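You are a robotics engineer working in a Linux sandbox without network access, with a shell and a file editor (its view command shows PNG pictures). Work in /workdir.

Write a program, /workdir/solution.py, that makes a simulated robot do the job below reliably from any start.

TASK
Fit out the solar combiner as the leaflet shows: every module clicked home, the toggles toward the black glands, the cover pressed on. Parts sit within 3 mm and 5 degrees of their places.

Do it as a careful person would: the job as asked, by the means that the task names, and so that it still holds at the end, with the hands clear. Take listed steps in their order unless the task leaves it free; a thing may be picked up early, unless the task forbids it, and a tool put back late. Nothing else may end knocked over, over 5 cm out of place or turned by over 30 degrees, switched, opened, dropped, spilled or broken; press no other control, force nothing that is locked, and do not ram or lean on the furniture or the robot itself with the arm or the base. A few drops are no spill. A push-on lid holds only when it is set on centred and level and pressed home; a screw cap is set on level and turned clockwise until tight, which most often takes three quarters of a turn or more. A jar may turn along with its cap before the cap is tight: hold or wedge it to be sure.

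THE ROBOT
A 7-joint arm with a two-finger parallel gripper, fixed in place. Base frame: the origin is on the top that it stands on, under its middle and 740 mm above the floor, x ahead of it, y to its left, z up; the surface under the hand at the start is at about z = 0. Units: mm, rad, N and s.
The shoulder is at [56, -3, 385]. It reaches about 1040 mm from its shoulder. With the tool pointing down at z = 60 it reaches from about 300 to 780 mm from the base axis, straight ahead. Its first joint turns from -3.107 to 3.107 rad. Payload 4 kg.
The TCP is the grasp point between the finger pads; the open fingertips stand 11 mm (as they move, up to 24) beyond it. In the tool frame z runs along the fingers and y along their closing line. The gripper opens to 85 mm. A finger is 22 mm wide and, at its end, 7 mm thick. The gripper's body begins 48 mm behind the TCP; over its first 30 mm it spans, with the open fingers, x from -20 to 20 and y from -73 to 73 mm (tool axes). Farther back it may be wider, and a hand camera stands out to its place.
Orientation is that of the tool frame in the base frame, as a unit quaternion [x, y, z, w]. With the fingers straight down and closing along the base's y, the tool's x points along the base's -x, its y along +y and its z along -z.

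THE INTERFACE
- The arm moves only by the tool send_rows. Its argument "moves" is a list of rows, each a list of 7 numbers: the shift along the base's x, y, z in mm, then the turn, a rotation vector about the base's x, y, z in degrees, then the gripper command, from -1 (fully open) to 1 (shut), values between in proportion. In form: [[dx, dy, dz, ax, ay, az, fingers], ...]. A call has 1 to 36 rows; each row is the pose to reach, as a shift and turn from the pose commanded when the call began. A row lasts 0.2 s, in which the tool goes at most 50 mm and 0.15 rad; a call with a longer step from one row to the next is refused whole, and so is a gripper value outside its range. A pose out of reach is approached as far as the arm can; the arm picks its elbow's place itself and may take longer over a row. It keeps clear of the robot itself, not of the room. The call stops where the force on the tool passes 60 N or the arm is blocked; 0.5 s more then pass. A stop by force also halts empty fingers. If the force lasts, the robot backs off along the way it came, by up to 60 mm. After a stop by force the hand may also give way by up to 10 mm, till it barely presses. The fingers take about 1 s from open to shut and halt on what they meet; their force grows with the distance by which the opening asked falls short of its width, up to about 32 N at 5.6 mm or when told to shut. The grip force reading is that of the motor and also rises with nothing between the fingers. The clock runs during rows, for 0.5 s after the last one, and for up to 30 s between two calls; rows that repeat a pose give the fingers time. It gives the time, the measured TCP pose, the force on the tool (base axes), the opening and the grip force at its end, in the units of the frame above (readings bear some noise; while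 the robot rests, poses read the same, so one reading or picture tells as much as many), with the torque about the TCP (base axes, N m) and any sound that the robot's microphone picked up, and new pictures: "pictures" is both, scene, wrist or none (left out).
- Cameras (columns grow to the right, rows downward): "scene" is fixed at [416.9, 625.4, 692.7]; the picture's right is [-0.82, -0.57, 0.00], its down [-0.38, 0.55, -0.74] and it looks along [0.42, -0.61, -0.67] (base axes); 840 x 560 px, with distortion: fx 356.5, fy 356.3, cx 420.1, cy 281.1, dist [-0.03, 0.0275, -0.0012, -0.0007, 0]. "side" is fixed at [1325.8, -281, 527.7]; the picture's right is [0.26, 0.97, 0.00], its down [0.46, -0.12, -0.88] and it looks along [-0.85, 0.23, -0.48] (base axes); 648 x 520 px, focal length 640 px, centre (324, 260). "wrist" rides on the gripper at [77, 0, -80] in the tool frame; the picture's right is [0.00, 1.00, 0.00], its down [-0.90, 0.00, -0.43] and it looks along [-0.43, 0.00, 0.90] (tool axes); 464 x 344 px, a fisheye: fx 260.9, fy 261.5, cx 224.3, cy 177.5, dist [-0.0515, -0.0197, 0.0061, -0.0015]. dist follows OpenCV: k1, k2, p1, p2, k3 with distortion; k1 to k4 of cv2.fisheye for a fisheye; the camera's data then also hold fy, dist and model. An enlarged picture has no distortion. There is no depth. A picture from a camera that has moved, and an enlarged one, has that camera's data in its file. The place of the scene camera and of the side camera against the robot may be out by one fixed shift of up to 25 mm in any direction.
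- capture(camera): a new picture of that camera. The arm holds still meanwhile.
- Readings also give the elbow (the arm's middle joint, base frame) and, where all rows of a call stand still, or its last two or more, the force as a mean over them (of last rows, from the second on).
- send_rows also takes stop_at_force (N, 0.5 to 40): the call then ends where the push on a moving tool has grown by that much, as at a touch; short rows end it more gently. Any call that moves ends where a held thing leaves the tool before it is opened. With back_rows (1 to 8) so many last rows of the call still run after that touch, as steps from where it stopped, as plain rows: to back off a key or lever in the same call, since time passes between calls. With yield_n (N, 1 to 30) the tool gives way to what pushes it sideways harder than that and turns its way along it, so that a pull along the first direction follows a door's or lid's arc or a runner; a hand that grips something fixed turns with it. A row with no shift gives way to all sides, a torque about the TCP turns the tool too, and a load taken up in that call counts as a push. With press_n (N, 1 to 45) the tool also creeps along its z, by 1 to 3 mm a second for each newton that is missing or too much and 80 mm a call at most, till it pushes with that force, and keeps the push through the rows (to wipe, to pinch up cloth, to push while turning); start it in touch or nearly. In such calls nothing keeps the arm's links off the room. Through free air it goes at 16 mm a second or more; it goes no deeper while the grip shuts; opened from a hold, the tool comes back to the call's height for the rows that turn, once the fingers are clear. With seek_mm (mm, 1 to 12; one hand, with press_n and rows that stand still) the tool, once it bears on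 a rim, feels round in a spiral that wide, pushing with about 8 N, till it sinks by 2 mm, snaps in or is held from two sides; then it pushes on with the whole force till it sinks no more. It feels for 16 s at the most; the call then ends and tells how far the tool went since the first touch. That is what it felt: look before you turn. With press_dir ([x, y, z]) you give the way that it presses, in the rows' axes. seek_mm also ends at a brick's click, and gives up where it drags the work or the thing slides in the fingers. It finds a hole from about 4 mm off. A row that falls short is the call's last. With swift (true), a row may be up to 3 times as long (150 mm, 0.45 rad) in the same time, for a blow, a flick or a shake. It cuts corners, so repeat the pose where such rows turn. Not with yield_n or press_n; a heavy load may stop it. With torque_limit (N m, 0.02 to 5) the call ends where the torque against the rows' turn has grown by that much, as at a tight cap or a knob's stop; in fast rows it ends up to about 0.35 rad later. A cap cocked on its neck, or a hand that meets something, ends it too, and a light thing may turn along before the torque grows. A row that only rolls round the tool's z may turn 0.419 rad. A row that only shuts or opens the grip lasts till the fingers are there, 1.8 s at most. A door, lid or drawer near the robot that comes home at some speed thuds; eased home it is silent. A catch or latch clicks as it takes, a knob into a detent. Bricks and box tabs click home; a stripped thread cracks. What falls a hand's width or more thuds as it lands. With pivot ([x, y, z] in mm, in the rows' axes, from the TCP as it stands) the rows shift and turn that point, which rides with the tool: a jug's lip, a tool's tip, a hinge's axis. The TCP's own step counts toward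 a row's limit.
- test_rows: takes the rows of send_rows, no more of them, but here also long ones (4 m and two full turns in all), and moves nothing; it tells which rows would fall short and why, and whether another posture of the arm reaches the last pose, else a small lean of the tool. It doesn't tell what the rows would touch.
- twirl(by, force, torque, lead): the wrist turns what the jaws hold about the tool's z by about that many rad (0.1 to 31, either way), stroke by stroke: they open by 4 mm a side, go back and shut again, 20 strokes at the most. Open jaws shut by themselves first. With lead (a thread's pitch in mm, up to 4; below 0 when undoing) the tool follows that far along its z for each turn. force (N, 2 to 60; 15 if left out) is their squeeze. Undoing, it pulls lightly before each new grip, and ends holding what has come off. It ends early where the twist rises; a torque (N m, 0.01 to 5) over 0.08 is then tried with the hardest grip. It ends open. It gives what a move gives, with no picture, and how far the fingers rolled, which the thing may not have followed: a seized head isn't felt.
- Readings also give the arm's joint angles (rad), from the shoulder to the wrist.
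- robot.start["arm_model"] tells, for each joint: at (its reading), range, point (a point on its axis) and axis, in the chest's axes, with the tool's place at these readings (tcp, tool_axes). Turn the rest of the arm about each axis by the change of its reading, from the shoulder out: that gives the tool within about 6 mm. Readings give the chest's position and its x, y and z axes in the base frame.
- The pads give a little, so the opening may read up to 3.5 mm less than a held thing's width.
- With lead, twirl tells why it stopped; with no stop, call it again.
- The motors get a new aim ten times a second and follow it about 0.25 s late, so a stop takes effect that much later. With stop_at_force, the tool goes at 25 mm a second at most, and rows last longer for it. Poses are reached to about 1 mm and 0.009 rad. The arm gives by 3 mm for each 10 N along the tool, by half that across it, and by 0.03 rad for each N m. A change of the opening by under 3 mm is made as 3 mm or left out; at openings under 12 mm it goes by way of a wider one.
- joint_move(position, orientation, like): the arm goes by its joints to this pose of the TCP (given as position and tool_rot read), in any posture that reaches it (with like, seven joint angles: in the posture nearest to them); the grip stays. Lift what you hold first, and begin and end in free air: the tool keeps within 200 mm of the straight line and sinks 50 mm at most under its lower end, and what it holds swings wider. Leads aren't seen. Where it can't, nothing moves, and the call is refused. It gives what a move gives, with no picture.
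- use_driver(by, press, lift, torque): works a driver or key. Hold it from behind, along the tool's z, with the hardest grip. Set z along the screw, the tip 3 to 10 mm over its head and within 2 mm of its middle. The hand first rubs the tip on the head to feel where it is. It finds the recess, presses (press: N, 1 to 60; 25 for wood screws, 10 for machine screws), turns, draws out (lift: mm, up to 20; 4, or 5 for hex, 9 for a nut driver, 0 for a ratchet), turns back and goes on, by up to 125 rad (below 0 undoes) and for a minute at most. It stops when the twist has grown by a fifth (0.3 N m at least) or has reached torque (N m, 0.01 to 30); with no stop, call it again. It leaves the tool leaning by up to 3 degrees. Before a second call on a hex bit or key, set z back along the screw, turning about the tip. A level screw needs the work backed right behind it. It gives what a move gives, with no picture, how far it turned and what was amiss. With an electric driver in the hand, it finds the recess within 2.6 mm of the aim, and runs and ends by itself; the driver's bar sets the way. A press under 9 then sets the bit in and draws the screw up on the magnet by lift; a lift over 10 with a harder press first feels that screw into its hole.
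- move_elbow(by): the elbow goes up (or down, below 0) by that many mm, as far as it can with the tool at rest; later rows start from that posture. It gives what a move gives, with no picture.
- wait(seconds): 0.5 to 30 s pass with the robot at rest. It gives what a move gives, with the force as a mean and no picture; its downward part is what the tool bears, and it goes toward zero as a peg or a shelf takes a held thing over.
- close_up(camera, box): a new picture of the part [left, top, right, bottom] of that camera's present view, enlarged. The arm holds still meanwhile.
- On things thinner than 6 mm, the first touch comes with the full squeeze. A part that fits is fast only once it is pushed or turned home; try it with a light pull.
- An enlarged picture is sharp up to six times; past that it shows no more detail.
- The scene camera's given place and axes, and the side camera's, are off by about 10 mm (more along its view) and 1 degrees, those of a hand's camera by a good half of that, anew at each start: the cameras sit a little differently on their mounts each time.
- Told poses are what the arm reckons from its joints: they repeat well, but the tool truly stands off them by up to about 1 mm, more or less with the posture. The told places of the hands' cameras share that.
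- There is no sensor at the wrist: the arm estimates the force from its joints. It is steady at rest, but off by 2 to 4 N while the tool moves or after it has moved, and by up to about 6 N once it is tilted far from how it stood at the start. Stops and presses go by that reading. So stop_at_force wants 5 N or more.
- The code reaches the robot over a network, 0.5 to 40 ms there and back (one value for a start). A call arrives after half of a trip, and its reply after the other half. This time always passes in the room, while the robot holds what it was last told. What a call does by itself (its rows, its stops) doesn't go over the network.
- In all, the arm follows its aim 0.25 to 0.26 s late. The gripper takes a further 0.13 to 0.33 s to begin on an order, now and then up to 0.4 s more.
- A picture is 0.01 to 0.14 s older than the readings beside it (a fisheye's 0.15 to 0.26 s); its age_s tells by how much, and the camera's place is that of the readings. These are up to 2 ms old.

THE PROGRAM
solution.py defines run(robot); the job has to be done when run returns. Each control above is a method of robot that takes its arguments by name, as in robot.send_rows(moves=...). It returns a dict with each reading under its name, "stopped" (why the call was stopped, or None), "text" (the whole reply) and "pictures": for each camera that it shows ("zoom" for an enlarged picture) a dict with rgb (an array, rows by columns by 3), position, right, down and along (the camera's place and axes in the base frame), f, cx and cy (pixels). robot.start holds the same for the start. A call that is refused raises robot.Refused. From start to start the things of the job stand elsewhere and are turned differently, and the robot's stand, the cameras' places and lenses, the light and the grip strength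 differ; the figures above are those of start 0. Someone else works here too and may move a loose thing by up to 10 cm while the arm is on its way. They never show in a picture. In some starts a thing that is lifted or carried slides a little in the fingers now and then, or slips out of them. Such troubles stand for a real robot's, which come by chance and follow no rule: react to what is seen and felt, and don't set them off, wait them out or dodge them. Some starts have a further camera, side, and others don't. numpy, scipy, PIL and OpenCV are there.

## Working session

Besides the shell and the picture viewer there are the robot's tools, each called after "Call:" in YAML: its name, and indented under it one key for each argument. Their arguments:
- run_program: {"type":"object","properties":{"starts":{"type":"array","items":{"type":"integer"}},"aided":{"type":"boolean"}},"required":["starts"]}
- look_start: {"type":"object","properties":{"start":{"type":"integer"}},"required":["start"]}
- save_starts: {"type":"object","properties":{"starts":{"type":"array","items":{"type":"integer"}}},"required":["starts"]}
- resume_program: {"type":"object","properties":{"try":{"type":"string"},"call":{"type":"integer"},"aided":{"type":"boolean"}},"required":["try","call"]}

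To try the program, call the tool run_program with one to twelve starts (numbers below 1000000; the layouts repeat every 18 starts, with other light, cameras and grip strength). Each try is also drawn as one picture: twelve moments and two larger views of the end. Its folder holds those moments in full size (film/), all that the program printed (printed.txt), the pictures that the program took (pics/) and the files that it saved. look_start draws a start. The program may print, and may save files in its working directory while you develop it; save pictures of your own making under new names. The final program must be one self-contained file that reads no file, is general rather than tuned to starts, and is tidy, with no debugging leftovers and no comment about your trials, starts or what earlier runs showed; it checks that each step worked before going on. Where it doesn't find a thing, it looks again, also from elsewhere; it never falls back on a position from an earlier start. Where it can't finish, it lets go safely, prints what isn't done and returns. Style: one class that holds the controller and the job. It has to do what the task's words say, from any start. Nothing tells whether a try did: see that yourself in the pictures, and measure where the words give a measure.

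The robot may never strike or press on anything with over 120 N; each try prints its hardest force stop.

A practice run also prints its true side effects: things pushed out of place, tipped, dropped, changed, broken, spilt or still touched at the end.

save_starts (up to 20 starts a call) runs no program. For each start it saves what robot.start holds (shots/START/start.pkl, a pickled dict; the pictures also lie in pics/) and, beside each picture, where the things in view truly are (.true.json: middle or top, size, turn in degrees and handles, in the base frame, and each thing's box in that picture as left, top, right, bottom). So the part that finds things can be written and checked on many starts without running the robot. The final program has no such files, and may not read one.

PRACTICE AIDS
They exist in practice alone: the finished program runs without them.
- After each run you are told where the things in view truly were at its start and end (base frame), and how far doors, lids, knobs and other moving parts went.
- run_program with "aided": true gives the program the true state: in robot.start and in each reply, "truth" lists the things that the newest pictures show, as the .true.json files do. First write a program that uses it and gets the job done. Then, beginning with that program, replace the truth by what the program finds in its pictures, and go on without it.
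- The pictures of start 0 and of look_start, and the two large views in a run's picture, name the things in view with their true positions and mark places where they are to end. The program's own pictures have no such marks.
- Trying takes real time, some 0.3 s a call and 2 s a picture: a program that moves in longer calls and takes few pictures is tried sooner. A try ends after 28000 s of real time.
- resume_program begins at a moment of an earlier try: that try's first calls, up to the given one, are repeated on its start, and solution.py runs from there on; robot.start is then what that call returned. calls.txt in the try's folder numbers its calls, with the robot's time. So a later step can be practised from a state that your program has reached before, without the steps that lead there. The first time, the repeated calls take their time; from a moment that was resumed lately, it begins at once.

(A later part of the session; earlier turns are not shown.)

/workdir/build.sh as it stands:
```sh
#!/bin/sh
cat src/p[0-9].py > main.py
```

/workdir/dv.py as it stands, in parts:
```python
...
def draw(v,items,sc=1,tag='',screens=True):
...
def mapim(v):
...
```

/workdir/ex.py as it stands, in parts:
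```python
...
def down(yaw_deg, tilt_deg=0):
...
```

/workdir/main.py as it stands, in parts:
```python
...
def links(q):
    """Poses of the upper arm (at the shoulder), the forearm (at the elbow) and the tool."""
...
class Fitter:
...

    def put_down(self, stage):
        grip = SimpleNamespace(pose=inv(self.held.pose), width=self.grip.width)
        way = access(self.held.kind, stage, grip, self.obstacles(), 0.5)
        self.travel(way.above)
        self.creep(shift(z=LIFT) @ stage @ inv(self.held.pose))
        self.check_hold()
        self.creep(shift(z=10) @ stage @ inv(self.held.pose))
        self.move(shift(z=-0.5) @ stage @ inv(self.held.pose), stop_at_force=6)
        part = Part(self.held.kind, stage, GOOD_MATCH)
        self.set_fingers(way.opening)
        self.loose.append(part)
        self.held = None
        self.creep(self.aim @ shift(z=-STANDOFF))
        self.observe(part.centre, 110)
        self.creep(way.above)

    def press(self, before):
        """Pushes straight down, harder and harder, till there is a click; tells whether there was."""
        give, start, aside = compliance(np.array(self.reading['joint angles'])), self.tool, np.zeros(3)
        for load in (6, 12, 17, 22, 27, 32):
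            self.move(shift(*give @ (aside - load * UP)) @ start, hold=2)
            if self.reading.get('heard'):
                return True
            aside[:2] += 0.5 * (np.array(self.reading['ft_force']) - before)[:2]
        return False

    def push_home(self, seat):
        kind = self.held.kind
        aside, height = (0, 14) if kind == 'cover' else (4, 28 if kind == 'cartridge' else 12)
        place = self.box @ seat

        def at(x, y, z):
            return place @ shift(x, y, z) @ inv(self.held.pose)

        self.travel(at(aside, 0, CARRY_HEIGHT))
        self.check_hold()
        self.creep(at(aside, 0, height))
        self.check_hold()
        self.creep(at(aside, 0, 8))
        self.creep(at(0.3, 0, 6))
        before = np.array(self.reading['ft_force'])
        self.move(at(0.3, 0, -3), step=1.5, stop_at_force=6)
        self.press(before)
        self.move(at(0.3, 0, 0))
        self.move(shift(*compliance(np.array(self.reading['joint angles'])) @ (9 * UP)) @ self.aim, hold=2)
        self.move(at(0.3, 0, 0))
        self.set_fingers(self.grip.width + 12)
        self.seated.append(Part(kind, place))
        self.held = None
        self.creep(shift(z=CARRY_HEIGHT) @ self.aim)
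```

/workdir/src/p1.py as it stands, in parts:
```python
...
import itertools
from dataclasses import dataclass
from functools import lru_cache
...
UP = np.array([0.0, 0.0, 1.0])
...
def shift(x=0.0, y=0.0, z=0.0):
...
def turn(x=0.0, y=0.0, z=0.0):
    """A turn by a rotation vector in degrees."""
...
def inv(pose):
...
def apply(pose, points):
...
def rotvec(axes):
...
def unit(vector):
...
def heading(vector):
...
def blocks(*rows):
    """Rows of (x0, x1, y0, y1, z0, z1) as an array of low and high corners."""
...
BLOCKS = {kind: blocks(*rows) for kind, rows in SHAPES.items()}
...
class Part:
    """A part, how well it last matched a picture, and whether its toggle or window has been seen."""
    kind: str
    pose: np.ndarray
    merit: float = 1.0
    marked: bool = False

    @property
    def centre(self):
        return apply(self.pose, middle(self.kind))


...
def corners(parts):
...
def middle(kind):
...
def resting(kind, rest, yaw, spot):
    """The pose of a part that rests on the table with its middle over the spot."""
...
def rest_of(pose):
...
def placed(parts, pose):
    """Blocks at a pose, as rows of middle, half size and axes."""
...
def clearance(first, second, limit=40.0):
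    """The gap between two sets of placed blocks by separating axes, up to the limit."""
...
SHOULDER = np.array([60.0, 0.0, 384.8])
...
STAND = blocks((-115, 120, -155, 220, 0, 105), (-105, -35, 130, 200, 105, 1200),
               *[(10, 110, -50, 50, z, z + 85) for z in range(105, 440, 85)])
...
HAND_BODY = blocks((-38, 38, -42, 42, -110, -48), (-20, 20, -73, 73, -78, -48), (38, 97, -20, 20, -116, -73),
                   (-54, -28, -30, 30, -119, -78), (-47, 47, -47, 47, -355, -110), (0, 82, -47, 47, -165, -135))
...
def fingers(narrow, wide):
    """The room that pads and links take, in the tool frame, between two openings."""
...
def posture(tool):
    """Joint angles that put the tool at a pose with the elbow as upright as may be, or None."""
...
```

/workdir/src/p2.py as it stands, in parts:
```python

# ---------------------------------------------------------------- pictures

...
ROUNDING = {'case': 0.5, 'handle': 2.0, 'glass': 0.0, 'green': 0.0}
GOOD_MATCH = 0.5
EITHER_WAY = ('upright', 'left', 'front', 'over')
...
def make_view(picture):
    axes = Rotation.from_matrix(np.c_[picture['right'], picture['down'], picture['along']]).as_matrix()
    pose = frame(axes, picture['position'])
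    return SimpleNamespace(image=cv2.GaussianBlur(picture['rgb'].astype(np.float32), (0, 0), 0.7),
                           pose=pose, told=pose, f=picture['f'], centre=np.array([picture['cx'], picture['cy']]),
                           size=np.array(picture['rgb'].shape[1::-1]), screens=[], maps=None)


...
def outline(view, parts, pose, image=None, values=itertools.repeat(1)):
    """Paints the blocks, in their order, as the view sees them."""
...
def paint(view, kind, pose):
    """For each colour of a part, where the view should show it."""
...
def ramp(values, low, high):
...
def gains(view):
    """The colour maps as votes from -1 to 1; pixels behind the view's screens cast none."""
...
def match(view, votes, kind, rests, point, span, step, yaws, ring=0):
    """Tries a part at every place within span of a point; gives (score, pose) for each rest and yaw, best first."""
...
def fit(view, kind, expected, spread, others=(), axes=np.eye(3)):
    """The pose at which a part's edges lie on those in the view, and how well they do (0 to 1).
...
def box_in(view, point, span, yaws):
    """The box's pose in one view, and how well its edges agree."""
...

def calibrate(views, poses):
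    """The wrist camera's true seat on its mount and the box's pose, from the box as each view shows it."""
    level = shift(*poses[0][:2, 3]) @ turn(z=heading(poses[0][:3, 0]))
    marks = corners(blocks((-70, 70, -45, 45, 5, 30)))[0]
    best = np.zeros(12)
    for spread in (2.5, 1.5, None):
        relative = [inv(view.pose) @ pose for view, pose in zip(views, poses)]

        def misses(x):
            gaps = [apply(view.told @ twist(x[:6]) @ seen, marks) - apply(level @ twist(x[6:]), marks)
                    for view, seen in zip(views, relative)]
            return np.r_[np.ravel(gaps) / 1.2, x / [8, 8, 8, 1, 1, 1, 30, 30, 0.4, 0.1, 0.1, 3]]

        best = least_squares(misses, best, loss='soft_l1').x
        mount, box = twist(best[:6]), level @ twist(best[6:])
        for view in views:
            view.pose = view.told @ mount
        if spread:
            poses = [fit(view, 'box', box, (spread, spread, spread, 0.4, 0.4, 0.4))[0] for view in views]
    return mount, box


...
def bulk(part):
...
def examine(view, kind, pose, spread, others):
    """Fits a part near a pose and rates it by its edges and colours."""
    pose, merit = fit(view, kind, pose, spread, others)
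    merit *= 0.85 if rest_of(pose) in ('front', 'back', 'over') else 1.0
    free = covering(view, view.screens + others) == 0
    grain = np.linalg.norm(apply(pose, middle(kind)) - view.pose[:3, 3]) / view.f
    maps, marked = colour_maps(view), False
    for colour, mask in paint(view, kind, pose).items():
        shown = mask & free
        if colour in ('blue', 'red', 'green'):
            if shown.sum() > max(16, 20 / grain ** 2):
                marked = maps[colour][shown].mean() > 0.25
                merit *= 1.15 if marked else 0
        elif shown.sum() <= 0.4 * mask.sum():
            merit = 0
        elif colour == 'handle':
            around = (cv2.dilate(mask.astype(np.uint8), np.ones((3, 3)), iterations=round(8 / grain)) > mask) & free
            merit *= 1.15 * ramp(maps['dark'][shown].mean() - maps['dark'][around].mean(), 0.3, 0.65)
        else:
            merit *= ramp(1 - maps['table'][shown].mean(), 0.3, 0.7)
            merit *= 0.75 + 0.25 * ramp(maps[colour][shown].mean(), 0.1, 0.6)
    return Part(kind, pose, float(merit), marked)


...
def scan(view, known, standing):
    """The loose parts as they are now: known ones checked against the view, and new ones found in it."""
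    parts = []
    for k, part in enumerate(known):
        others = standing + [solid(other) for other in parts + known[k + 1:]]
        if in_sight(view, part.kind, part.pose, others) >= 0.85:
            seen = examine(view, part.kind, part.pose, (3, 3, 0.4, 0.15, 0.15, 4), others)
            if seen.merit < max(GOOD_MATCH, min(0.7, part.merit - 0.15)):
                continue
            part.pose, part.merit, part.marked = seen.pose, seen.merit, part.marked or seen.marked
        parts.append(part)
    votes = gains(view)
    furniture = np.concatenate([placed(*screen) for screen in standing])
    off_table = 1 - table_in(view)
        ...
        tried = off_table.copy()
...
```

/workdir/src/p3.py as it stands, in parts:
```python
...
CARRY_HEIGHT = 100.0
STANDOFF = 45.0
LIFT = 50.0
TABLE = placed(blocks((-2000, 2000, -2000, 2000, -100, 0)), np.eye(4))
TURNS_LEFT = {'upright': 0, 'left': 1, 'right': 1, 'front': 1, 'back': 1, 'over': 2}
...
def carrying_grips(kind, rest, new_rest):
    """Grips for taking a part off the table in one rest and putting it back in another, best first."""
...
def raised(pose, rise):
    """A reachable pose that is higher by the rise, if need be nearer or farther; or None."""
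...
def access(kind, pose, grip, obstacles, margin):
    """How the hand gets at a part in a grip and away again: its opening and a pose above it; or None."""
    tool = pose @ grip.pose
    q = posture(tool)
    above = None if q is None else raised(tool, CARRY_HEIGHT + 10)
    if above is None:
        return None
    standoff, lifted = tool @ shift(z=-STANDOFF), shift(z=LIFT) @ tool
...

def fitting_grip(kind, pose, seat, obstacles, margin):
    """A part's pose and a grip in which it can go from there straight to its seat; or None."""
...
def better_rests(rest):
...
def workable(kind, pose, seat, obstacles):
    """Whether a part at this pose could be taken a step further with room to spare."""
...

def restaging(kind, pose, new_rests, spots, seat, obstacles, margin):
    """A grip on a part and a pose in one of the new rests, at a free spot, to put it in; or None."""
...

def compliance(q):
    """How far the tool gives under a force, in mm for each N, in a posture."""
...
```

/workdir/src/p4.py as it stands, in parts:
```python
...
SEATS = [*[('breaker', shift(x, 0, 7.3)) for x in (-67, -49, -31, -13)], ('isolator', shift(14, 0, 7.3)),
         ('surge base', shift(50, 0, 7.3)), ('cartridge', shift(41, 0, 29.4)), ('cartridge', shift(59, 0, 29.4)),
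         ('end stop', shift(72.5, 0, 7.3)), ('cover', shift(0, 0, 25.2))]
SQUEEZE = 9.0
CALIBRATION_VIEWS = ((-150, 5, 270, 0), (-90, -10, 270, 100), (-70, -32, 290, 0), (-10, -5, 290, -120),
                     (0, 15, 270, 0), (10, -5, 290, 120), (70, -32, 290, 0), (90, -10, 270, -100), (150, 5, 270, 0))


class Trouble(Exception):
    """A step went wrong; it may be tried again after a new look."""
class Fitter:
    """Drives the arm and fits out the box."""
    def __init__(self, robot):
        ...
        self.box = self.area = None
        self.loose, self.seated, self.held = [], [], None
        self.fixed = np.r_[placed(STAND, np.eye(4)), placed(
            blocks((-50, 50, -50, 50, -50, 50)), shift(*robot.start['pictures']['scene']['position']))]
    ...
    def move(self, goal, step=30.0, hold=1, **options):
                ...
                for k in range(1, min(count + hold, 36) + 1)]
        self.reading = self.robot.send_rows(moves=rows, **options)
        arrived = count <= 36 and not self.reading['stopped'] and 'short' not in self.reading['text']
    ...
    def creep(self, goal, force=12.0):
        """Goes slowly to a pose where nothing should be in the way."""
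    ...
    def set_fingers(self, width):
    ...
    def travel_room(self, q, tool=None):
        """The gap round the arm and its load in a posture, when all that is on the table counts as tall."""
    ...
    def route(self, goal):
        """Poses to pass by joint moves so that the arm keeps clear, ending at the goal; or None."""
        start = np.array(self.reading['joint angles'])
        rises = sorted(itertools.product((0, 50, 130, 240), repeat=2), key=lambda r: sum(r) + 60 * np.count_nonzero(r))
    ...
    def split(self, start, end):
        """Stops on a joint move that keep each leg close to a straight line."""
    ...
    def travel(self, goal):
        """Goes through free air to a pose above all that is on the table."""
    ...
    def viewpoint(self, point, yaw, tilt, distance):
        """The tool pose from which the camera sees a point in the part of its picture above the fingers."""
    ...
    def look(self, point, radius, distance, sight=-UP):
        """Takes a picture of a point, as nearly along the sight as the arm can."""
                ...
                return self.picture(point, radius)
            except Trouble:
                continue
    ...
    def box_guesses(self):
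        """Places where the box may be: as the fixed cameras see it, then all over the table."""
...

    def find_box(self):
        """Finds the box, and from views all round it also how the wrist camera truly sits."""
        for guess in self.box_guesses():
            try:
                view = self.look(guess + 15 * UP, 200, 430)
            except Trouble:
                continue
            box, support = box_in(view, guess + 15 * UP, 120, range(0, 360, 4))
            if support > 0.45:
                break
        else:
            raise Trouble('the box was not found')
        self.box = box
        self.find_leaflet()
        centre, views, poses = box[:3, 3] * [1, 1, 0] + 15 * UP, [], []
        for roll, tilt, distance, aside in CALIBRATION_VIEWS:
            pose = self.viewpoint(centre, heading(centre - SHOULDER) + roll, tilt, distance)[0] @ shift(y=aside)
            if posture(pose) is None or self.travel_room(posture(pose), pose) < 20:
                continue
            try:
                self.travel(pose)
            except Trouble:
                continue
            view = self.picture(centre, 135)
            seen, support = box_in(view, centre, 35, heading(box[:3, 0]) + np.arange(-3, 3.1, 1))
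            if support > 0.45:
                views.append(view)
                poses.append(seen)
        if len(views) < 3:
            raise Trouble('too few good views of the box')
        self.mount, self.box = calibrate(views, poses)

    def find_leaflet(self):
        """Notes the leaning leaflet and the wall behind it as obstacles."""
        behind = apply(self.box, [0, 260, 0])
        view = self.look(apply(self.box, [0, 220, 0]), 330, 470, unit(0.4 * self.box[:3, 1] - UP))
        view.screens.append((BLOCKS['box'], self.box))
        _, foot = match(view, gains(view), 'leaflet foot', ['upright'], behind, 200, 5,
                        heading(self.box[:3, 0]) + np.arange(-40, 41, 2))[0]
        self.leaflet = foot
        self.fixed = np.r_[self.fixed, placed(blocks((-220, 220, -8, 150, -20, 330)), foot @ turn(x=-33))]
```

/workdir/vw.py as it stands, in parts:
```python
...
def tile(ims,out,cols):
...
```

```bash
cd /workdir && python3 - <<'E'
s=open('/workdir/src/p2.py').read()
s=s.replace("GOOD_MATCH = 0.5","GOOD_MATCH = 0.6").replace("merit *= 1.15 * ramp(maps['dark']","merit *= 1.25 * ramp(maps['dark']")
s=s.replace("if seen.merit < max(GOOD_MATCH, min(0.7, part.merit - 0.15)):","if seen.merit < np.clip(part.merit - 0.2, GOOD_MATCH - 0.05, 0.7):")
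s=s.replace('''def calibrate(views''','''def glands_first(view, box):
    """The box's pose, turned about if its black parts look darker that way."""
    def brightness(pose):
        masks = paint(view, 'box', pose)
        return np.log(view.image[masks['gland'] | masks['black']] + 8).mean()
    return min((box, box @ turn(z=180)), key=brightness)


def calibrate(views''')
open('/workdir/src/p2.py','w').write(s)

s=open('/workdir/src/p3.py').read()
s=s.replace("""    q = posture(tool)
    above = None if q is None else raised(tool, CARRY_HEIGHT + 10)
    if above is None:
""","""    q = posture(tool)
    above = None if q is None else raised(tool, CARRY_HEIGHT + 10)
    if above is None or clearance(placed(fingers(grip.width, grip.width), tool), TABLE) < 0:
""")
a=s.index("def restaging("); b=s.index("def compliance(")
s=s[:a]+'''def staging(kind, grip, rest, spots, seat, obstacles, q):
    """A pose at a free spot to put a gripped part in, with the arm's posture near q; or None."""
    for spot in spots:
        stages = [resting(kind, rest, yaw, spot) for yaw in range(0, 360, 30)]
        stages = [(stage, posture(stage @ grip.pose)) for stage in stages]
        for stage, _ in sorted((s for s in stages if s[1] is not None), key=lambda s: abs(s[1] - q).sum()):
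            if (clearance(placed(BLOCKS[kind], stage), obstacles) > 15 and access(kind, stage, grip, obstacles, 8)
                    and workable(kind, stage, seat, obstacles)):
                return stage
    return None


'''+s[b:]
open('/workdir/src/p3.py','w').write(s)

s=open('/workdir/src/p4.py').read()
s=s.replace("        self.loose, self.seated, self.held = [], [], None\n","        self.leaflet, self.loose, self.seated, self.hints = [], [], [], []\n        self.held = self.grip = self.origin = None\n")
a=s.index("    def find_box(self)")
s=s[:a]+'''    def find_box(self):
        """Finds the box, and from views all round it also how the wrist camera truly sits."""
        for guess in self.box_guesses():
            try:
                view = self.look(guess + 15 * UP, 200, 460)
            except Trouble:
                continue
            box, support = box_in(view, guess + 15 * UP, 120, range(0, 360, 4))
            if support > 0.45:
                break
        else:
            raise Trouble('the box was not found')
        self.box = glands_first(view, box)
        room = self.fixed
        behind = self.look(apply(self.box, [0, 220, 0]), 330, 500, unit(0.4 * self.box[:3, 1] - UP))
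        self.find_leaflet(behind, room)
        centre, views, poses = self.box[:3, 3] * [1, 1, 0] + 15 * UP, [], []
        for roll, tilt, distance, aside in CALIBRATION_VIEWS:
            pose = self.viewpoint(centre, heading(centre - SHOULDER) + roll, tilt, distance)[0] @ shift(y=aside)
            if posture(pose) is None or self.travel_room(posture(pose), pose) < 20:
                continue
            try:
                self.travel(pose)
            except Trouble:
                continue
            view = self.picture(centre, 135)
            seen, support = box_in(view, centre, 35, heading(self.box[:3, 0]) + np.arange(-3, 3.1, 1))
            if support > 0.45:
                views.append(view)
                poses.append(seen)
        if len(views) < 3:
            raise Trouble('too few good views of the box')
        self.mount, self.box = calibrate(views, poses)
        behind.pose = behind.told @ self.mount
        self.find_leaflet(behind, room)

    def find_leaflet(self, view, room):
        """Adds the leaning leaflet and the wall behind it to the room's obstacles."""
        votes = {name: value * (outline(view, BLOCKS['box'], self.box) == 0) for name, value in gains(view).items()}
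        _, foot = match(view, votes, 'leaflet foot', ['upright'], apply(self.box, [0, 260, 0]), 200, 5,
                        heading(self.box[:3, 0]) + np.arange(-40, 41, 2))[0]
        tiles = blocks(*[(x, x + 55, -6, 60, z, z + 56) for x in range(-220, 220, 55) for z in range(-6, 330, 56)])
        self.leaflet = [(tiles, foot @ turn(x=-33))]
        wall = apply(inv(self.box) @ foot, [(-210, 195, 0), (210, 195, 0)])[:, 1].max()
        self.fixed = np.r_[room, placed(blocks((-220, 220, -8, 150, -20, 330)), foot @ turn(x=-33)),
                           placed(blocks((-2000, 2000, wall, wall + 500, 0, 2000)), self.box)]

    def note(self, view):
        """Brings the list of loose parts up to date with a view."""
        before, self.loose = self.loose, scan(view, self.loose, self.standing())
        self.hints += [part.centre for part in before if part not in self.loose]

    def missing(self):
        return Counter(kind for kind, _ in SEATS[len(self.seated):]) - Counter(part.kind for part in self.loose)

    def search(self, everywhere):
        """Looks for the parts that are not known: where they last were, and if need be all over the table."""
        slants = [unit(self.box[:3, :3] @ [x, y, -1]) for x, y in ((0, 0), (0.35, 0.35), (-0.35, 0.35), (0, -0.45))]
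        places = [(hint, 170, 340, sight) for sight in slants for hint in self.hints[::-1]]
        if everywhere:
            places += [(apply(self.box, [x, y, 20]), 200, 400, sight)
                       for sight, grid in zip(slants, itertools.cycle(SEARCH_GRIDS)) for x, y in grid]
        for place in places:
            if not self.missing():
                break
            try:
                self.note(self.look(*place))
            except Trouble:
                continue
        self.hints = []

    def inspect(self, part):
        """Works out anew from close by how a part lies; a cartridge is looked at from all sides for its window."""
        point, sights = part.centre, [-UP]
        if part.kind == 'cartridge' and rest_of(part.pose) != 'upright':
            sights = [unit(apply(turn(z=heading(part.pose[:3, 2]) + yaw), [-1, 0, -1])) for yaw in (25, 205, 115, 295)]
        for sight in sights:
            view = self.look(point, 150 if part.kind == 'cover' else 95, 270, sight)
            self.loose = [other for other in self.loose if np.linalg.norm(other.centre - point) > 12]
            self.note(view)
            found = [other for other in self.loose if np.linalg.norm(other.centre - point) < 25]
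            for other in found:
                other.inspected = True
            if found and (found[0].marked or found[0].kind != 'cartridge'):
                return
        self.hints.append(point)

'''
s=s.replace("SQUEEZE = 9.0\n","""SQUEEZE = 9.0
SEARCH_GRIDS = (((-320, -130), (-320, 120), (-100, 120), (-100, -130), (120, -130), (120, 120), (320, 120), (320, -130)),
                ((450, -150), (450, 150), (220, 200), (220, 0), (220, -220), (0, -220), (0, 200), (-220, 200),
                 (-220, 0), (-220, -220), (-470, -150), (-470, 150)))
""")
open('/workdir/src/p4.py','w').write(s)
s=open('/workdir/src/p1.py').read()
s=s.replace("from dataclasses","from collections import Counter\nfrom dataclasses").replace("    marked: bool = False\n","    marked: bool = False\n    inspected: bool = False\n")
open('/workdir/src/p1.py','w').write(s)
E
cat > src/p5.py <<'E'
    # ------------------------------------------------------------ planning

    def standing(self):
        """What stays where it is, as screens."""
        return [(BLOCKS['box'], self.box), *self.leaflet, *map(solid, self.seated)]

    def obstacles(self, *ignored):
        parts = [part for part in self.loose + self.seated if part not in ignored]
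        return np.concatenate([self.fixed, placed(BLOCKS['box'], self.box), *map(bulk, parts)])

    def seat_of(self, kind):
        return self.box @ next(seat for name, seat in SEATS[len(self.seated):] if name == kind)

    def free_spots(self, kind, obstacles):
        """Roomy places in easy reach, between things that are known to stand on the table."""
        radius = np.linalg.norm(corners(BLOCKS[kind])[..., :2], axis=2).max()
        rated = []
        for x, y in itertools.product(range(-700, 701, 35), repeat=2):
            reach = np.hypot(x - SHOULDER[0], y)
            if 330 < reach < 690 and cv2.pointPolygonTest(self.area, (x, y), True) > radius - 40:
                room = clearance(placed(blocks((-1, 1, -1, 1, 0, 80)), shift(x, y)), obstacles, radius + 90)
                rated.append((room - 0.15 * abs(reach - 520), (x, y)))
        spots = []
        for _, spot in sorted(rated, reverse=True):
            if len(spots) < 10 and all(np.hypot(*np.subtract(spot, other)) > 55 for other in spots):
                spots.append(spot)
        return spots

    def plan_fitting(self, part, margin, ignored=()):
        """A grip in which a part can go straight to its seat; or None."""
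        found = rest_of(part.pose) == 'upright' and fitting_grip(
            part.kind, part.pose, self.seat_of(part.kind), self.obstacles(part, *ignored), margin)
        if not found:
            return None
        part.pose, grip = found
        return SimpleNamespace(part=part, grip=grip, rest=None)

    def plan_staging(self, part, margin, ignored=()):
        """A grip in which a part can be turned toward upright, or else just moved to a better place; or None."""
        obstacles, rest = self.obstacles(part, *ignored), rest_of(part.pose)
        spots = self.free_spots(part.kind, self.obstacles())
        for new_rest in better_rests(rest) + [rest]:
            for grip in carrying_grips(part.kind, rest, new_rest):
                if access(part.kind, part.pose, grip, obstacles, margin) and staging(
                        part.kind, grip, new_rest, spots, self.seat_of(part.kind), obstacles,
                        posture(part.pose @ grip.pose)) is not None:
                    return SimpleNamespace(part=part, grip=grip, rest=new_rest)
        return None

    def plan_clearing(self, part, margin):
        """A way to move a neighbour that keeps the hand from a part; or None."""
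        near = sorted((other for other in self.loose if other is not part),
                      key=lambda other: clearance(bulk(other), bulk(part), 200))[:3]
        for count in (1, 2, 3):
            for group in itertools.combinations(near, count):
                if self.plan_fitting(part, margin, group) or self.plan_staging(part, margin, group):
                    plan = next(filter(None, (self.plan_staging(other, margin) for other in group)), None)
                    if plan:
                        return plan
        return None

    def plan(self, kind):
        """The next handling that brings a part of this kind nearer to its seat."""
        parts = sorted((part for part in self.loose if part.kind == kind),
                       key=lambda part: (TURNS_LEFT[rest_of(part.pose)], -part.merit))
        for margin, planner, part in itertools.product(
                (3.0, 1.0), (self.plan_fitting, self.plan_staging, self.plan_clearing), parts):
            plan = planner(part, margin)
            if plan:
                return plan
        for part in parts:
            self.inspect(part)
        raise Trouble(f'no way to take a {kind}' if parts else f'no {kind} was found')

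    # ------------------------------------------------------------ handling

    def confirm(self, part, planned, grip, radius):
        """Looks that the part is still where it was and that the way to it is still free."""
        self.note(self.picture(part.centre, radius))
        if part not in self.loose or np.linalg.norm(part.centre - apply(planned, middle(part.kind))) > 6:
            raise Trouble(f'the {part.kind} is not where it was')
        obstacles = self.obstacles(part)
        if clearance(placed(np.r_[HAND_BODY, fingers(grip.width, self.width)], part.pose @ grip.pose), obstacles) < 0:
            raise Trouble(f'something is in the way to the {part.kind}')

    def pick(self, part, grip):
        planned = part.pose
        way = next(filter(None, (access(part.kind, planned, grip, self.obstacles(part), gap) for gap in (3.0, 1.0))))
        self.travel(way.above)
        self.set_fingers(way.opening)
        self.confirm(part, planned, grip, 160)
        self.creep(part.pose @ grip.pose @ shift(z=-STANDOFF))
        self.confirm(part, planned, grip, 100)
        tool = part.pose @ grip.pose
        self.creep(tool @ shift(z=5 - STANDOFF))
        self.creep(tool)
        self.set_fingers(grip.width - SQUEEZE)
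        if not -4.5 < self.reading['opening'] - grip.width < 3.5:
            self.loose.remove(part)
            self.hints.append(part.centre)
            raise Trouble(f'the fingers did not close on the {part.kind} as they should')
        self.loose.remove(part)
        self.held, self.grip, self.origin = Part(part.kind, inv(self.tool) @ part.pose), grip, part.pose
        self.creep(shift(z=LIFT) @ tool, 20)
        self.creep(way.above, 20)
        self.check_hold()

    def holding(self):
        return self.reading['opening'] > self.width + 3.5

    def check_hold(self):
        """Looks how the part sits in the fingers; it may have slid down."""
        kind, expected = self.held.kind, self.tool @ self.held.pose
        view = self.picture(apply(expected, middle(kind)), 150 if kind == 'cover' else 75)
        if not self.holding():
            raise Trouble(f'the {kind} slipped out')
        unmoved = fit(view, kind, expected, (0.7, 0.3, 0.4, 0.2, 0.7, 0.2), axes=self.tool[:3, :3])
        moved = max((fit(view, kind, shift(z=-slide) @ expected, (3, 0.4, 3, 0.3, 4, 0.3), axes=self.tool[:3, :3])
                     for slide in (0, 7, 14)), key=lambda found: found[1])
        pose, self.held.merit = moved if moved[1] > unmoved[1] + 0.08 else unmoved
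        self.held.pose = inv(self.tool) @ pose
        return view

    def put_down(self, rest):
        """Sets the held part on a free spot in that rest, or failing that as it was."""
        kind, obstacles = self.held.kind, self.obstacles()
        grip = SimpleNamespace(pose=inv(self.held.pose), width=self.grip.width)
        spots = self.free_spots(kind, np.r_[obstacles, placed(BLOCKS[kind], self.origin)])
        stages = (staging(kind, grip, name, spots, self.seat_of(kind), obstacles, np.array(self.reading['joint angles']))
                  for name in (rest, rest_of(self.origin)))
        stage = next((stage for stage in stages if stage is not None), self.origin)
        way = access(kind, stage, grip, obstacles, 0.0)
        if not way:
            raise Trouble(f'no place for the {kind}')
        self.travel(way.above)
        self.check_hold()
        self.creep(shift(z=LIFT) @ stage @ inv(self.held.pose))
        self.creep(shift(z=20) @ stage @ inv(self.held.pose))
        self.check_hold()
        self.move(shift(z=-1) @ stage @ inv(self.held.pose), step=3, stop_at_force=6)
        if apply(self.tool, self.held.centre)[2] > apply(stage, middle(kind))[2] + 4:
            raise Trouble(f'the {kind} did not get down to the table')
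        self.set_fingers(way.opening)
        part, self.held = Part(kind, stage, GOOD_MATCH, inspected=True), None
        self.loose.append(part)
        self.creep(self.aim @ shift(z=-STANDOFF))
        self.note(self.picture(part.centre, 100))
        self.creep(way.above)

    def press(self, before):
        """Pushes straight down, harder and harder, till there is a click."""
        give, start, extra = compliance(np.array(self.reading['joint angles'])), self.tool, np.zeros(3)
        for load in (6, 12, 17, 22, 27, 32):
            self.move(shift(*give @ (extra - load * UP)) @ start, hold=2)
            if self.reading.get('heard'):
                break
            extra[:2] += 0.5 * (np.array(self.reading['ft_force']) - before)[:2]

    def is_fast(self):
        """Whether the held part stays down under a light pull."""
        self.move(self.tool)
        start = self.tool
        self.move(shift(*compliance(np.array(self.reading['joint angles'])) @ (7 * UP)) @ start, hold=2)
        rise = self.tool[2, 3] - start[2, 3]
        self.move(start)
        return rise < 1.5 and self.holding()

    def push_home(self):
        """Lowers the held part into its seat, from a little beside its neighbour, and presses it in."""
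        kind = self.held.kind
        seat = self.seat_of(kind)
        aside, level = (0, 16) if kind == 'cover' else (4, 34 if kind == 'cartridge' else 16)

        def at(x, y, z):
            return seat @ shift(x, y, z) @ inv(self.held.pose)

        self.travel(at(aside, 0, CARRY_HEIGHT))
        self.check_hold()
        self.creep(at(aside, 0, level))
        for x, y in ((0, 0), (-1, 0), (0, 1), (0, -1), (1.2, 0)):
            self.check_hold()
            before = np.array(self.reading['ft_force'])
            self.move(at(aside, y, 8), stop_at_force=6) and self.move(at(x, y, 6), stop_at_force=8) and self.move(
                at(x, y, -4), step=1.5, stop_at_force=6)
            if not self.holding():
                raise Trouble(f'the {kind} slipped out')
            if (inv(seat) @ self.tool @ self.held.pose)[2, 3] < 4.5:
                self.press(before)
                if self.is_fast():
                    break
            self.creep(at(x, y, 8), 20)
            self.creep(at(aside, 0, level), 20)
        else:
            raise Trouble(f'the {kind} did not click home')
        self.set_fingers(self.grip.width + 12)
        self.seated.append(Part(kind, seat))
        self.held = None
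        self.move(shift(z=CARRY_HEIGHT) @ self.aim, stop_at_force=15)

    def recover(self):
        """Gets the hand clear and empty after a step went wrong."""
        self.aim = self.tool
        self.move(self.aim, hold=3)
        if self.held and not self.holding():
            self.hints.append(apply(self.tool, self.held.centre) * [1, 1, 0] + 20 * UP)
            self.held = None
        lowest = apply(self.tool, [0, 0, 24])[2]
        if self.held:
            lowest = apply(self.tool @ self.held.pose, corners(BLOCKS[self.held.kind]))[..., 2].min()
        else:
            self.set_fingers(max(self.width, self.reading['opening'] + 12))
        higher = raised(self.aim, max(CARRY_HEIGHT + 10 - lowest, 0))
        if higher is not None:
            self.move(shift(z=min(higher[2, 3] - self.aim[2, 3], LIFT)) @ self.aim, stop_at_force=20)
            self.move(higher, stop_at_force=20)
        if self.held:
            self.check_hold()
            self.put_down(rest_of(self.tool @ self.held.pose))

    # ------------------------------------------------------------ the steps

    def step(self, kind):
        """One look or one handling toward fitting a part of this kind."""
        self.search(everywhere=all(part.kind != kind for part in self.loose) and not self.hints)
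        plan = self.plan(kind)
        if not plan.part.inspected and (plan.part.merit < 0.8 or not plan.part.marked):
            return self.inspect(plan.part)
        self.pick(plan.part, plan.grip)
        if plan.rest:
            self.put_down(plan.rest)
        else:
            self.push_home()

    def fit_out(self):
        self.move(shift(z=max(0, 390 - self.aim[2, 3])) @ self.aim)
        self.find_box()
        self.search(everywhere=True)
        footprints = [apply(part.pose, corners(BLOCKS[part.kind])) for part in self.loose + [Part('box', self.box)]]
        self.area = cv2.convexHull(np.concatenate(footprints + [corners(STAND)]).reshape(-1, 3)[:, :2].astype(np.float32))
        troubled = False
        for done, (kind, _) in enumerate(SEATS):
            for _ in range(24):
                try:
                    if troubled:
                        self.recover()
                    troubled = False
                    self.step(kind)
                except Trouble as trouble:
                    print(f'Trouble: {trouble}.')
                    troubled = True
                if len(self.seated) > done:
                    break
            else:
                raise Trouble(f'the {kind} could not be fitted')


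def run(robot):
    Fitter(robot).fit_out()
E
./build.sh
cat > dev1.py <<'E'
import pickle,time,contextlib,traceback,sys
from lay import *
np.set_printoptions(suppress=True,precision=1,linewidth=170)
def r1(x): return np.round(np.array(x,float),1)
def six(p): return r1(np.r_[p[:3,3],rotvec(p[:3,:3])])
def tag(p): return f'{p.kind[:5]}:{rest_of(p.pose)[:2]}({p.centre[0]:.0f},{p.centre[1]:.0f}){p.merit:.2f}'+'*'*p.marked
class Dev(Fitter):
    verbose=False
    def say(s,*a): print(f'[{s.robot.n} {s.reading["time_s"]:.0f}s]',*a,flush=True)
    def picture(s,point,radius):
        v=super().picture(point,radius); v.rgb=s.robot.last['pictures']['zoom']['rgb']; v.tool=s.tool; v.truth=s.robot.last.get('truth'); v.held=s.held and (s.held.kind,s.held.pose.copy()); v.n=s.robot.n; v.items=[]
        v.seated=[(p.kind,p.pose) for p in s.seated]; v.known=[(p.kind,p.pose,p.merit,p.marked) for p in s.loose]
        s.views.append(v); return v
    def note(s,v):
        b=list(s.loose); super().note(v); v.items=[(p.kind,p.pose) for p in s.loose]
        g=[tag(p) for p in b if p not in s.loose]; n=[tag(p) for p in s.loose if p not in b]
        if g or n: s.say('  note','-',*g,'+',*n)
        v.maps=None
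    def inspect(s,p): s.say('inspect',tag(p)); super().inspect(p)
    def pick(s,p,g): s.say('PICK',tag(p),'w',g.width,'tilt',round(np.degrees(np.arccos(min(1,-(p.pose@g.pose)[2,2]))))); super().pick(p,g)
    def put_down(s,rest): s.say('put_down',rest); super().put_down(rest)
    def push_home(s):
        s.say('push_home'); s.verbose=True; k=s.held.kind
        try: super().push_home(); s.say('SEATED',k)
        finally: s.verbose=False
    def check_hold(s):
        a=s.held.pose; v=super().check_hold(); s.say('  hold',six(inv(a)@s.held.pose),round(s.held.merit,2),'open',s.reading['opening']); v.items=[(s.held.kind,s.tool@s.held.pose)]
        return v
    def move(s,goal,*a,**k):
        ok=super().move(goal,*a,**k); r=s.reading
        p=inv(s.seat_of(s.held.kind))@s.tool@s.held.pose if s.verbose and s.held else None
        if p is not None and (p[2,3]<7 or not ok): s.say('    ~',six(p),'F',r1(r['ft_force']@s.box[:3,:3]),'M',r1(r['moment']@s.box[:3,:3]),(r['stopped'] or '')[:50],r.get('heard') or '')
        elif not ok or r.get('heard'): s.say('   stop' if not ok else '   heard',(r['stopped'] or r['text'][-150:]*(not ok))[:150],r.get('heard') or '')
        return ok
class Tap:
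    def __init__(s,r): s.r=r; s.n=0; s.q=s.p=0
    def __getattr__(s,n):
        f=getattr(s.r,n)
        if n in('start','Refused'): return f
        def g(**k):
            try: s.last=f(**k)
            except s.r.Refused as e:
                print('REFUSED',n,e,{a:np.round(b,2).tolist() for a,b in k.items() if a not in('moves','camera')},'from',s.q,s.p); raise
            s.n+=1
            s.q=s.last.get('joint angles',s.q); s.p=s.last.get('position',s.p)
            if n!='send_rows' and s.last.get('heard'): print('   HEARD',n,s.last['heard'])
            return s.last
        return g
def run(robot):
    t=Tap(robot); d=Dev(t); d.views=[]; t0=time.time(); end='done'
    with open('out.txt','w') as f, contextlib.redirect_stdout(f):
        try: d.fit_out()
        except Exception as e: traceback.print_exc(file=f); end=repr(e)
    for v in d.views: v.image=None; v.maps=None
    pickle.dump(dict(views=d.views,box=d.box,mount=d.mount,leaflet=d.leaflet,fixed=d.fixed,area=d.area),open('log.pkl','wb'))
    o=open('out.txt').read()
    print(end,'seated',len(d.seated),'picks',o.count('PICK'),'troubles',o.count('Trouble:'),'cpu',round(time.process_time()),'wall',round(time.time()-t0))
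E
cat > sv.py <<'E'
from dv import *
import sys
L=load(sys.argv[1]); ims=[]; A=sys.argv[2:]; maps='m' in A; A=[a for a in A if a!='m']
def want(n): return any(int(a.split('-')[0])<=n<=int(a.split('-')[-1]) for a in A)
for v in L['views']:
    if want(v.n):
        ims.append(draw(v,v.items,1,v.n))
        if maps: ims.append(mapim(v))
print([v.n for v in L['views'] if want(v.n)])
tile(ims[:12],'v/a.png',min(4,len(ims)))
E
```

```text
(no output)
```

Call:
run_program:
  starts: [8]

```text
start 8: the program ran to its end; ended at 55 s after 38 calls; force stops 0; side effects: none; picture: runs/017_start8/film.png
truly, at the start (base frame, mm): string breaker middle [655.0, -186.0, 36.0], turned 126.0 degrees; string breaker middle [587.0, -275.0, 36.0], turned 171.0 degrees; string breaker middle [689.0, -242.0, 36.0], turned 141.0 degrees; string breaker middle [793.0, -257.0, 36.0], turned 131.0 degrees; main isolator middle [804.0, -377.0, 18.0], turned 135.0 degrees; surge base middle [549.0, -373.0, 18.0], turned 133.0 degrees; surge cartridge middle [398.0, 17.0, 9.0], turned 37.0 degrees; surge cartridge middle [413.0, -281.0, 9.0], turned -7.0 degrees; end stop middle [283.0, 181.0, 5.0], turned -65.0 degrees; clear cover middle [293.0, -148.0, 39.0], turned 128.0 degrees; leaflet middle [168.0, -369.0, 133.0], turned 136.0 degrees
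truly, at the end (base frame, mm): string breaker middle [655.0, -186.0, 36.0], turned 126.0 degrees; string breaker middle [587.0, -275.0, 36.0], turned 171.0 degrees; string breaker middle [689.0, -242.0, 36.0], turned 141.0 degrees; string breaker middle [793.0, -257.0, 36.0], turned 131.0 degrees; main isolator middle [804.0, -377.0, 18.0], turned 135.0 degrees; surge base middle [549.0, -373.0, 18.0], turned 133.0 degrees; surge cartridge middle [398.0, 17.0, 9.0], turned 37.0 degrees; surge cartridge middle [413.0, -281.0, 9.0], turned -7.0 degrees; end stop middle [283.0, 181.0, 5.0], turned -65.0 degrees; clear cover middle [293.0, -148.0, 39.0], turned 128.0 degrees
TypeError("can't multiply sequence by non-int of type 'numpy.bool'") seated 0 picks 0 troubles 0 cpu 5 wall 25
```

```bash
cd /workdir && sed -i "s/marked = maps\[colour\]\[shown\].mean() > 0.25/marked = bool(maps[colour][shown].mean() > 0.25)/" src/p2.py && ./build.sh
```

```text
(no output)
```

Call:
run_program:
  starts: [8]
  aided: true

```text
start 8: the program ran to its end; ended at 1209 s after 663 calls; force stops 0; side effects: none; picture: runs/018_start8/film.png
truly, at the start (base frame, mm): string breaker middle [655.0, -186.0, 36.0], turned 126.0 degrees; string breaker middle [587.0, -275.0, 36.0], turned 171.0 degrees; string breaker middle [689.0, -242.0, 36.0], turned 141.0 degrees; string breaker middle [793.0, -257.0, 36.0], turned 131.0 degrees; main isolator middle [804.0, -377.0, 18.0], turned 135.0 degrees; surge base middle [549.0, -373.0, 18.0], turned 133.0 degrees; surge cartridge middle [398.0, 17.0, 9.0], turned 37.0 degrees; surge cartridge middle [413.0, -281.0, 9.0], turned -7.0 degrees; end stop middle [283.0, 181.0, 5.0], turned -65.0 degrees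; clear cover middle [293.0, -148.0, 39.0], turned 128.0 degrees; leaflet middle [168.0, -369.0, 133.0], turned 136.0 degrees
truly, at the end (base frame, mm): string breaker middle [525.0, -178.0, 43.0], turned 135.0 degrees; string breaker middle [512.0, -165.0, 43.0], turned 135.0 degrees; string breaker middle [499.0, -153.0, 43.0], turned 135.0 degrees; string breaker middle [487.0, -140.0, 43.0], turned 135.0 degrees; main isolator middle [467.0, -121.0, 43.0], turned 135.0 degrees; surge base middle [447.0, -264.0, 27.0], turned 67.0 degrees; surge cartridge middle [398.0, 17.0, 9.0], turned 37.0 degrees; surge cartridge middle [408.0, -290.0, 9.0], turned -47.0 degrees; end stop middle [283.0, 181.0, 5.0], turned -65.0 degrees; clear cover middle [293.0, -148.0, 39.0], turned 128.0 degrees; leaflet middle [168.0, -369.0, 133.0], turned 136.0 degrees
Trouble('the surge base could not be fitted') seated 5 picks 13 troubles 14 cpu 220 wall 613
```

```bash
cd /workdir && grep -v '    ~' runs/018_start8/out.txt | grep -v 'hold.*0\.[6-9]' | cut -c1-170 | head -90
```

```text
[38 54s]   note - + isola:le(805,-376)1.08* break:up(588,-275)1.00* break:up(656,-186)0.99* break:up(690,-242)1.01* break:up(794,-257)1.12*
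[41 60s]   note - + cartr:le(415,-281)0.84 surge:le(550,-373)0.77
[44 65s]   note - + cover:up(294,-148)0.81
[50 73s]   note - + cartr:le(399,17)0.88 end s:le(284,180)0.84
[50 73s] PICK break:up(656,-186)1.06* w 45 tilt 0
[64 95s] push_home
[82 120s] SEATED breaker
[82 120s] PICK break:up(587,-275)1.07* w 45 tilt 0
[96 155s] push_home
[114 195s] SEATED breaker
[114 195s] PICK break:up(689,-242)0.93* w 45 tilt 0
[128 216s] push_home
[145 242s] SEATED breaker
[145 242s] PICK break:up(794,-257)0.92* w 45 tilt 15
[159 265s] put_down upright
[172 286s] PICK break:up(700,-140)1.00* w 45 tilt 0
[183 301s]    stop stopped in row 2: the held thing left the tool; the commanded pose is now the measured one 
Trouble: the hand did not get through (stopped in row 2: the held thing left the tool; the commanded pose is now the measured one).
[190 311s]   note - + break:up(704,-135)1.12*
[190 311s] PICK break:up(704,-135)1.12* w 45 tilt 0
[204 333s] push_home
[222 359s] SEATED breaker
[222 359s] PICK isola:le(804,-376)0.95* w 45 tilt 45
[236 392s] put_down upright
REFUSED joint_move it found no way there; nothing moved {'position': [695.67, -237.21, 229.81], 'like': [-0.09, 0.82, 0.0, 1.54, 1.22, 0.66, 1.22], 'orientation': [0.46, 
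Trouble: a move was refused (it found no way there; nothing moved).
[241 396s] put_down left
[254 417s] PICK isola:le(700,-244)1.04* w 45 tilt 45
[268 437s] put_down upright
[282 469s] PICK isola:up(665,-105)1.04* w 45 tilt 0
[296 491s] push_home
[314 518s] SEATED isolator
[314 518s] inspect surge:le(549,-371)0.85
[317 522s]   note - + surge:le(550,-373)0.85
[317 522s] PICK surge:le(550,-373)0.85 w 80 tilt 0
[331 544s] put_down left
[344 566s] PICK surge:le(700,-245)0.87 w 80 tilt 50
[359 590s] put_down upright
[373 620s] PICK surge:up(560,-385)0.85 w 80 tilt 0
[381 630s]   note - surge:up(561,-385)0.89 +
Trouble: the surge base is not where it was.
[388 641s]   note - + surge:up(482,-446)0.69
[388 641s] inspect surge:up(482,-446)0.69
[391 644s]   note - + surge:up(482,-445)0.83
[391 644s] PICK surge:up(482,-445)0.83 w 80 tilt 0
[405 666s] push_home
Trouble: a move was stopped (the held thing left the tool; the commanded pose is now the measured one).
[413 680s]   note - cartr:le(414,-281)0.81 + cartr:le(409,-290)0.68
Trouble: no surge base was found.
[435 727s]   note - + surge:up(451,-257)0.63
[435 727s] inspect surge:up(451,-257)0.63
Trouble: no surge base was found.
[463 786s]   note - + surge:up(451,-258)0.62
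[463 786s] inspect surge:up(451,-258)0.62
Trouble: no surge base was found.
[491 844s]   note - + surge:up(450,-258)0.64
[491 844s] inspect surge:up(450,-258)0.64
Trouble: no surge base was found.
[519 903s]   note - + surge:up(451,-257)0.63
[519 903s] inspect surge:up(451,-257)0.63
Trouble: no surge base was found.
[547 964s]   note - + surge:up(451,-257)0.64
[547 964s] inspect surge:up(451,-257)0.64
Trouble: no surge base was found.
[575 1025s]   note - + surge:up(450,-258)0.61
[575 1025s] inspect surge:up(450,-258)0.61
Trouble: no surge base was found.
[603 1084s]   note - + surge:up(451,-257)0.64
[603 1084s] inspect surge:up(451,-257)0.64
Trouble: no surge base was found.
[631 1144s]   note - + surge:up(451,-258)0.62
[631 1144s] inspect surge:up(451,-258)0.62
Trouble: no surge base was found.
[659 1204s]   note - + surge:up(450,-257)0.65
[659 1204s] inspect surge:up(450,-257)0.65
Traceback (most recent call last):
  File "/workdir/dev1.py", line 52, in run
    try: d.fit_out()
  File "/workdir/main.py", line 1320, in fit_out
    raise Trouble(f'the {kind} could not be fitted')
main.Trouble: the surge base could not be fitted
```

```bash
cd /workdir && grep REFUSED runs/018_start8/out.txt; sed -n '395,410p' runs/018_start8/calls.txt | tr '\n' ';'; python3 sv.py 018_start8 376-381 413 436-438 
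```

```text
REFUSED joint_move it found no way there; nothing moved {'position': [695.67, -237.21, 229.81], 'like': [-0.09, 0.82, 0.0, 1.54, 1.22, 0.66, 1.22], 'orientation': [0.46, 0.8, -0.19, 0.33]} from [-0.316, 1.096, 0.038, 1.255, 1.365, 0.297, -1.707] [779.0, -351.3, 136.2]
395 648.7 s close_up;396 652.8 s send_rows;397 653.8 s wait;398 653.9 s close_up;399 655.2 s send_rows;400 657.5 s send_rows;401 659.3 s send_rows;402 662.0 s send_rows;403 665.2 s send_rows;404 666.2 s wait;405 666.2 s close_up;406 673.4 s joint_move;407 674.8 s send_rows;408 675.9 s send_rows;409 676.8 s send_rows;410 677.7 s send_rows;[378, 381, 413, 438]
```

View /workdir/v/a.png

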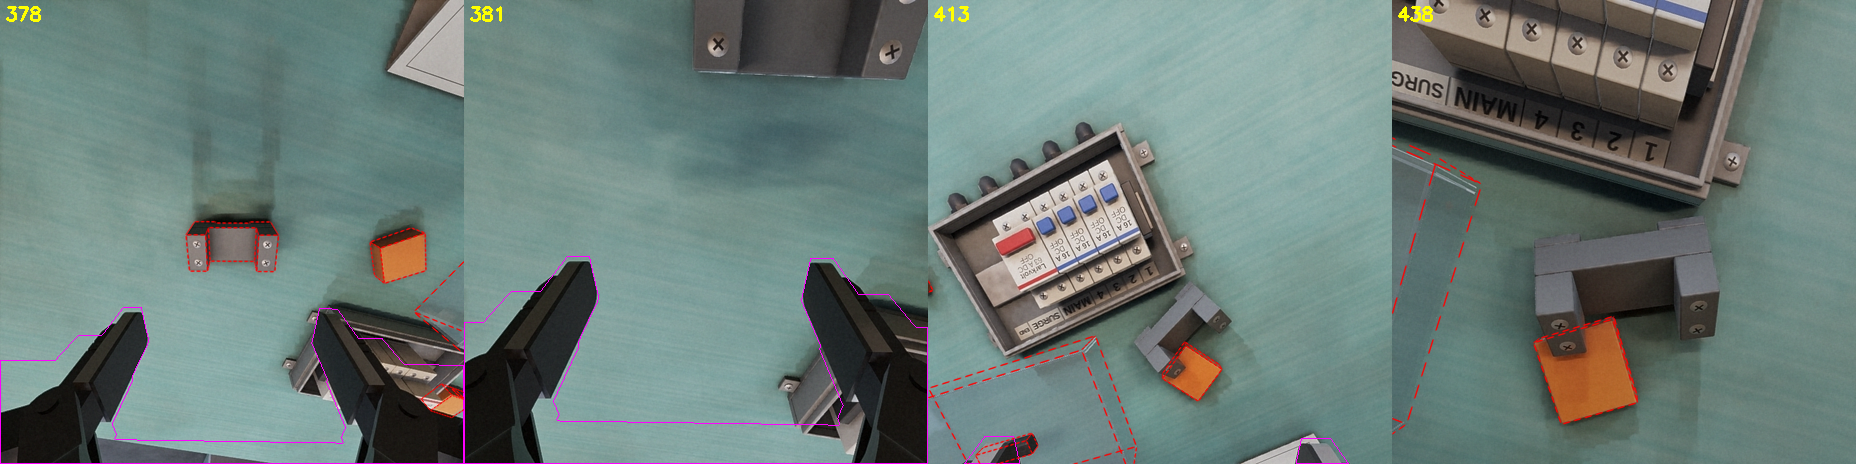

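```bash
cd /workdir && cp solution.py sol_dev.py && cat > solution.py <<'E'
import sys; sys.path.insert(0,'/workdir')
from main import *
def run(robot):
    q0=np.array(robot.start['joint angles']); q1=np.array([-0.09, 0.82, 0.0, 1.54, 1.22, 0.66, 1.22]); print(q0)
    def go(q,tag):
        p=links(q)[2]
        try:
            r=robot.joint_move(position=p[:3,3].tolist(),orientation=Rotation.from_matrix(p[:3,:3]).as_quat().tolist(),like=list(map(float,q)))
            print(tag,'ok',r['joint angles'],r['time_s']); return True
        except robot.Refused as e: print(tag,'refused',e)
    if go(q1,'full'): go(q0,'back')
    if go(np.r_[q1[:6],q0[6]],'no q7'):
        if go(q1,'then q7'): go(q0,'back')
        else: go(q0,'back')
    for k in range(1,7): go(q0+(q1-q0)*k/6,f'step{k}')
E
```

```text
(no output)
```

Call:
resume_program:
  try: "018_start8"
  call: 236

```text
start 8: the program ran to its end; ended at 426 s after 10 calls; force stops 0; side effects: cb main is still touched; picture: runs/019_start8/film.png
truly, at the start (base frame, mm): string breaker middle [655.0, -186.0, 36.0], turned 126.0 degrees; string breaker middle [587.0, -275.0, 36.0], turned 171.0 degrees; string breaker middle [689.0, -242.0, 36.0], turned 141.0 degrees; string breaker middle [793.0, -257.0, 36.0], turned 131.0 degrees; main isolator middle [804.0, -377.0, 18.0], turned 135.0 degrees; surge base middle [549.0, -373.0, 18.0], turned 133.0 degrees; surge cartridge middle [398.0, 17.0, 9.0], turned 37.0 degrees; surge cartridge middle [413.0, -281.0, 9.0], turned -7.0 degrees; end stop middle [283.0, 181.0, 5.0], turned -65.0 degrees; clear cover middle [293.0, -148.0, 39.0], turned 128.0 degrees; leaflet middle [168.0, -369.0, 133.0], turned 136.0 degrees
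truly, at the end (base frame, mm): string breaker middle [525.0, -178.0, 43.0], turned 135.0 degrees; string breaker middle [512.0, -165.0, 43.0], turned 135.0 degrees; string breaker middle [499.0, -153.0, 43.0], turned 135.0 degrees; string breaker middle [487.0, -140.0, 43.0], turned 135.0 degrees; main isolator middle [702.0, -245.0, 194.0], turned 120.0 degrees; surge base middle [549.0, -373.0, 18.0], turned 133.0 degrees; surge cartridge middle [398.0, 17.0, 9.0], turned 37.0 degrees; surge cartridge middle [413.0, -281.0, 9.0], turned -7.0 degrees; end stop middle [283.0, 181.0, 5.0], turned -65.0 degrees; clear cover middle [293.0, -148.0, 39.0], turned 128.0 degrees
[-0.316  1.096  0.038  1.255  1.365  0.297 -1.707]
full refused it found no way there; nothing moved
no q7 ok [-0.087, 0.819, 0.01, 1.536, 1.203, 0.653, -1.689] 393.7
then q7 ok [-0.091, 0.822, 0.003, 1.532, 1.203, 0.66, 1.237] 405.0
back refused it found no way there; nothing moved
step1 ok [-0.265, 1.047, 0.063, 1.311, 1.335, 0.333, -1.23] 415.1
step2 ok [-0.253, 1.004, 0.009, 1.346, 1.316, 0.426, -0.721] 417.2
step3 ok [-0.197, 0.956, 0.038, 1.396, 1.264, 0.463, -0.225] 419.3
step4 ok [-0.169, 0.911, 0.009, 1.447, 1.278, 0.541, 0.236] 421.4
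step5 ok [-0.124, 0.866, 0.016, 1.494, 1.241, 0.593, 0.731] 423.5
step6 ok [-0.089, 0.819, 0.003, 1.543, 1.223, 0.653, 1.215] 425.7
```

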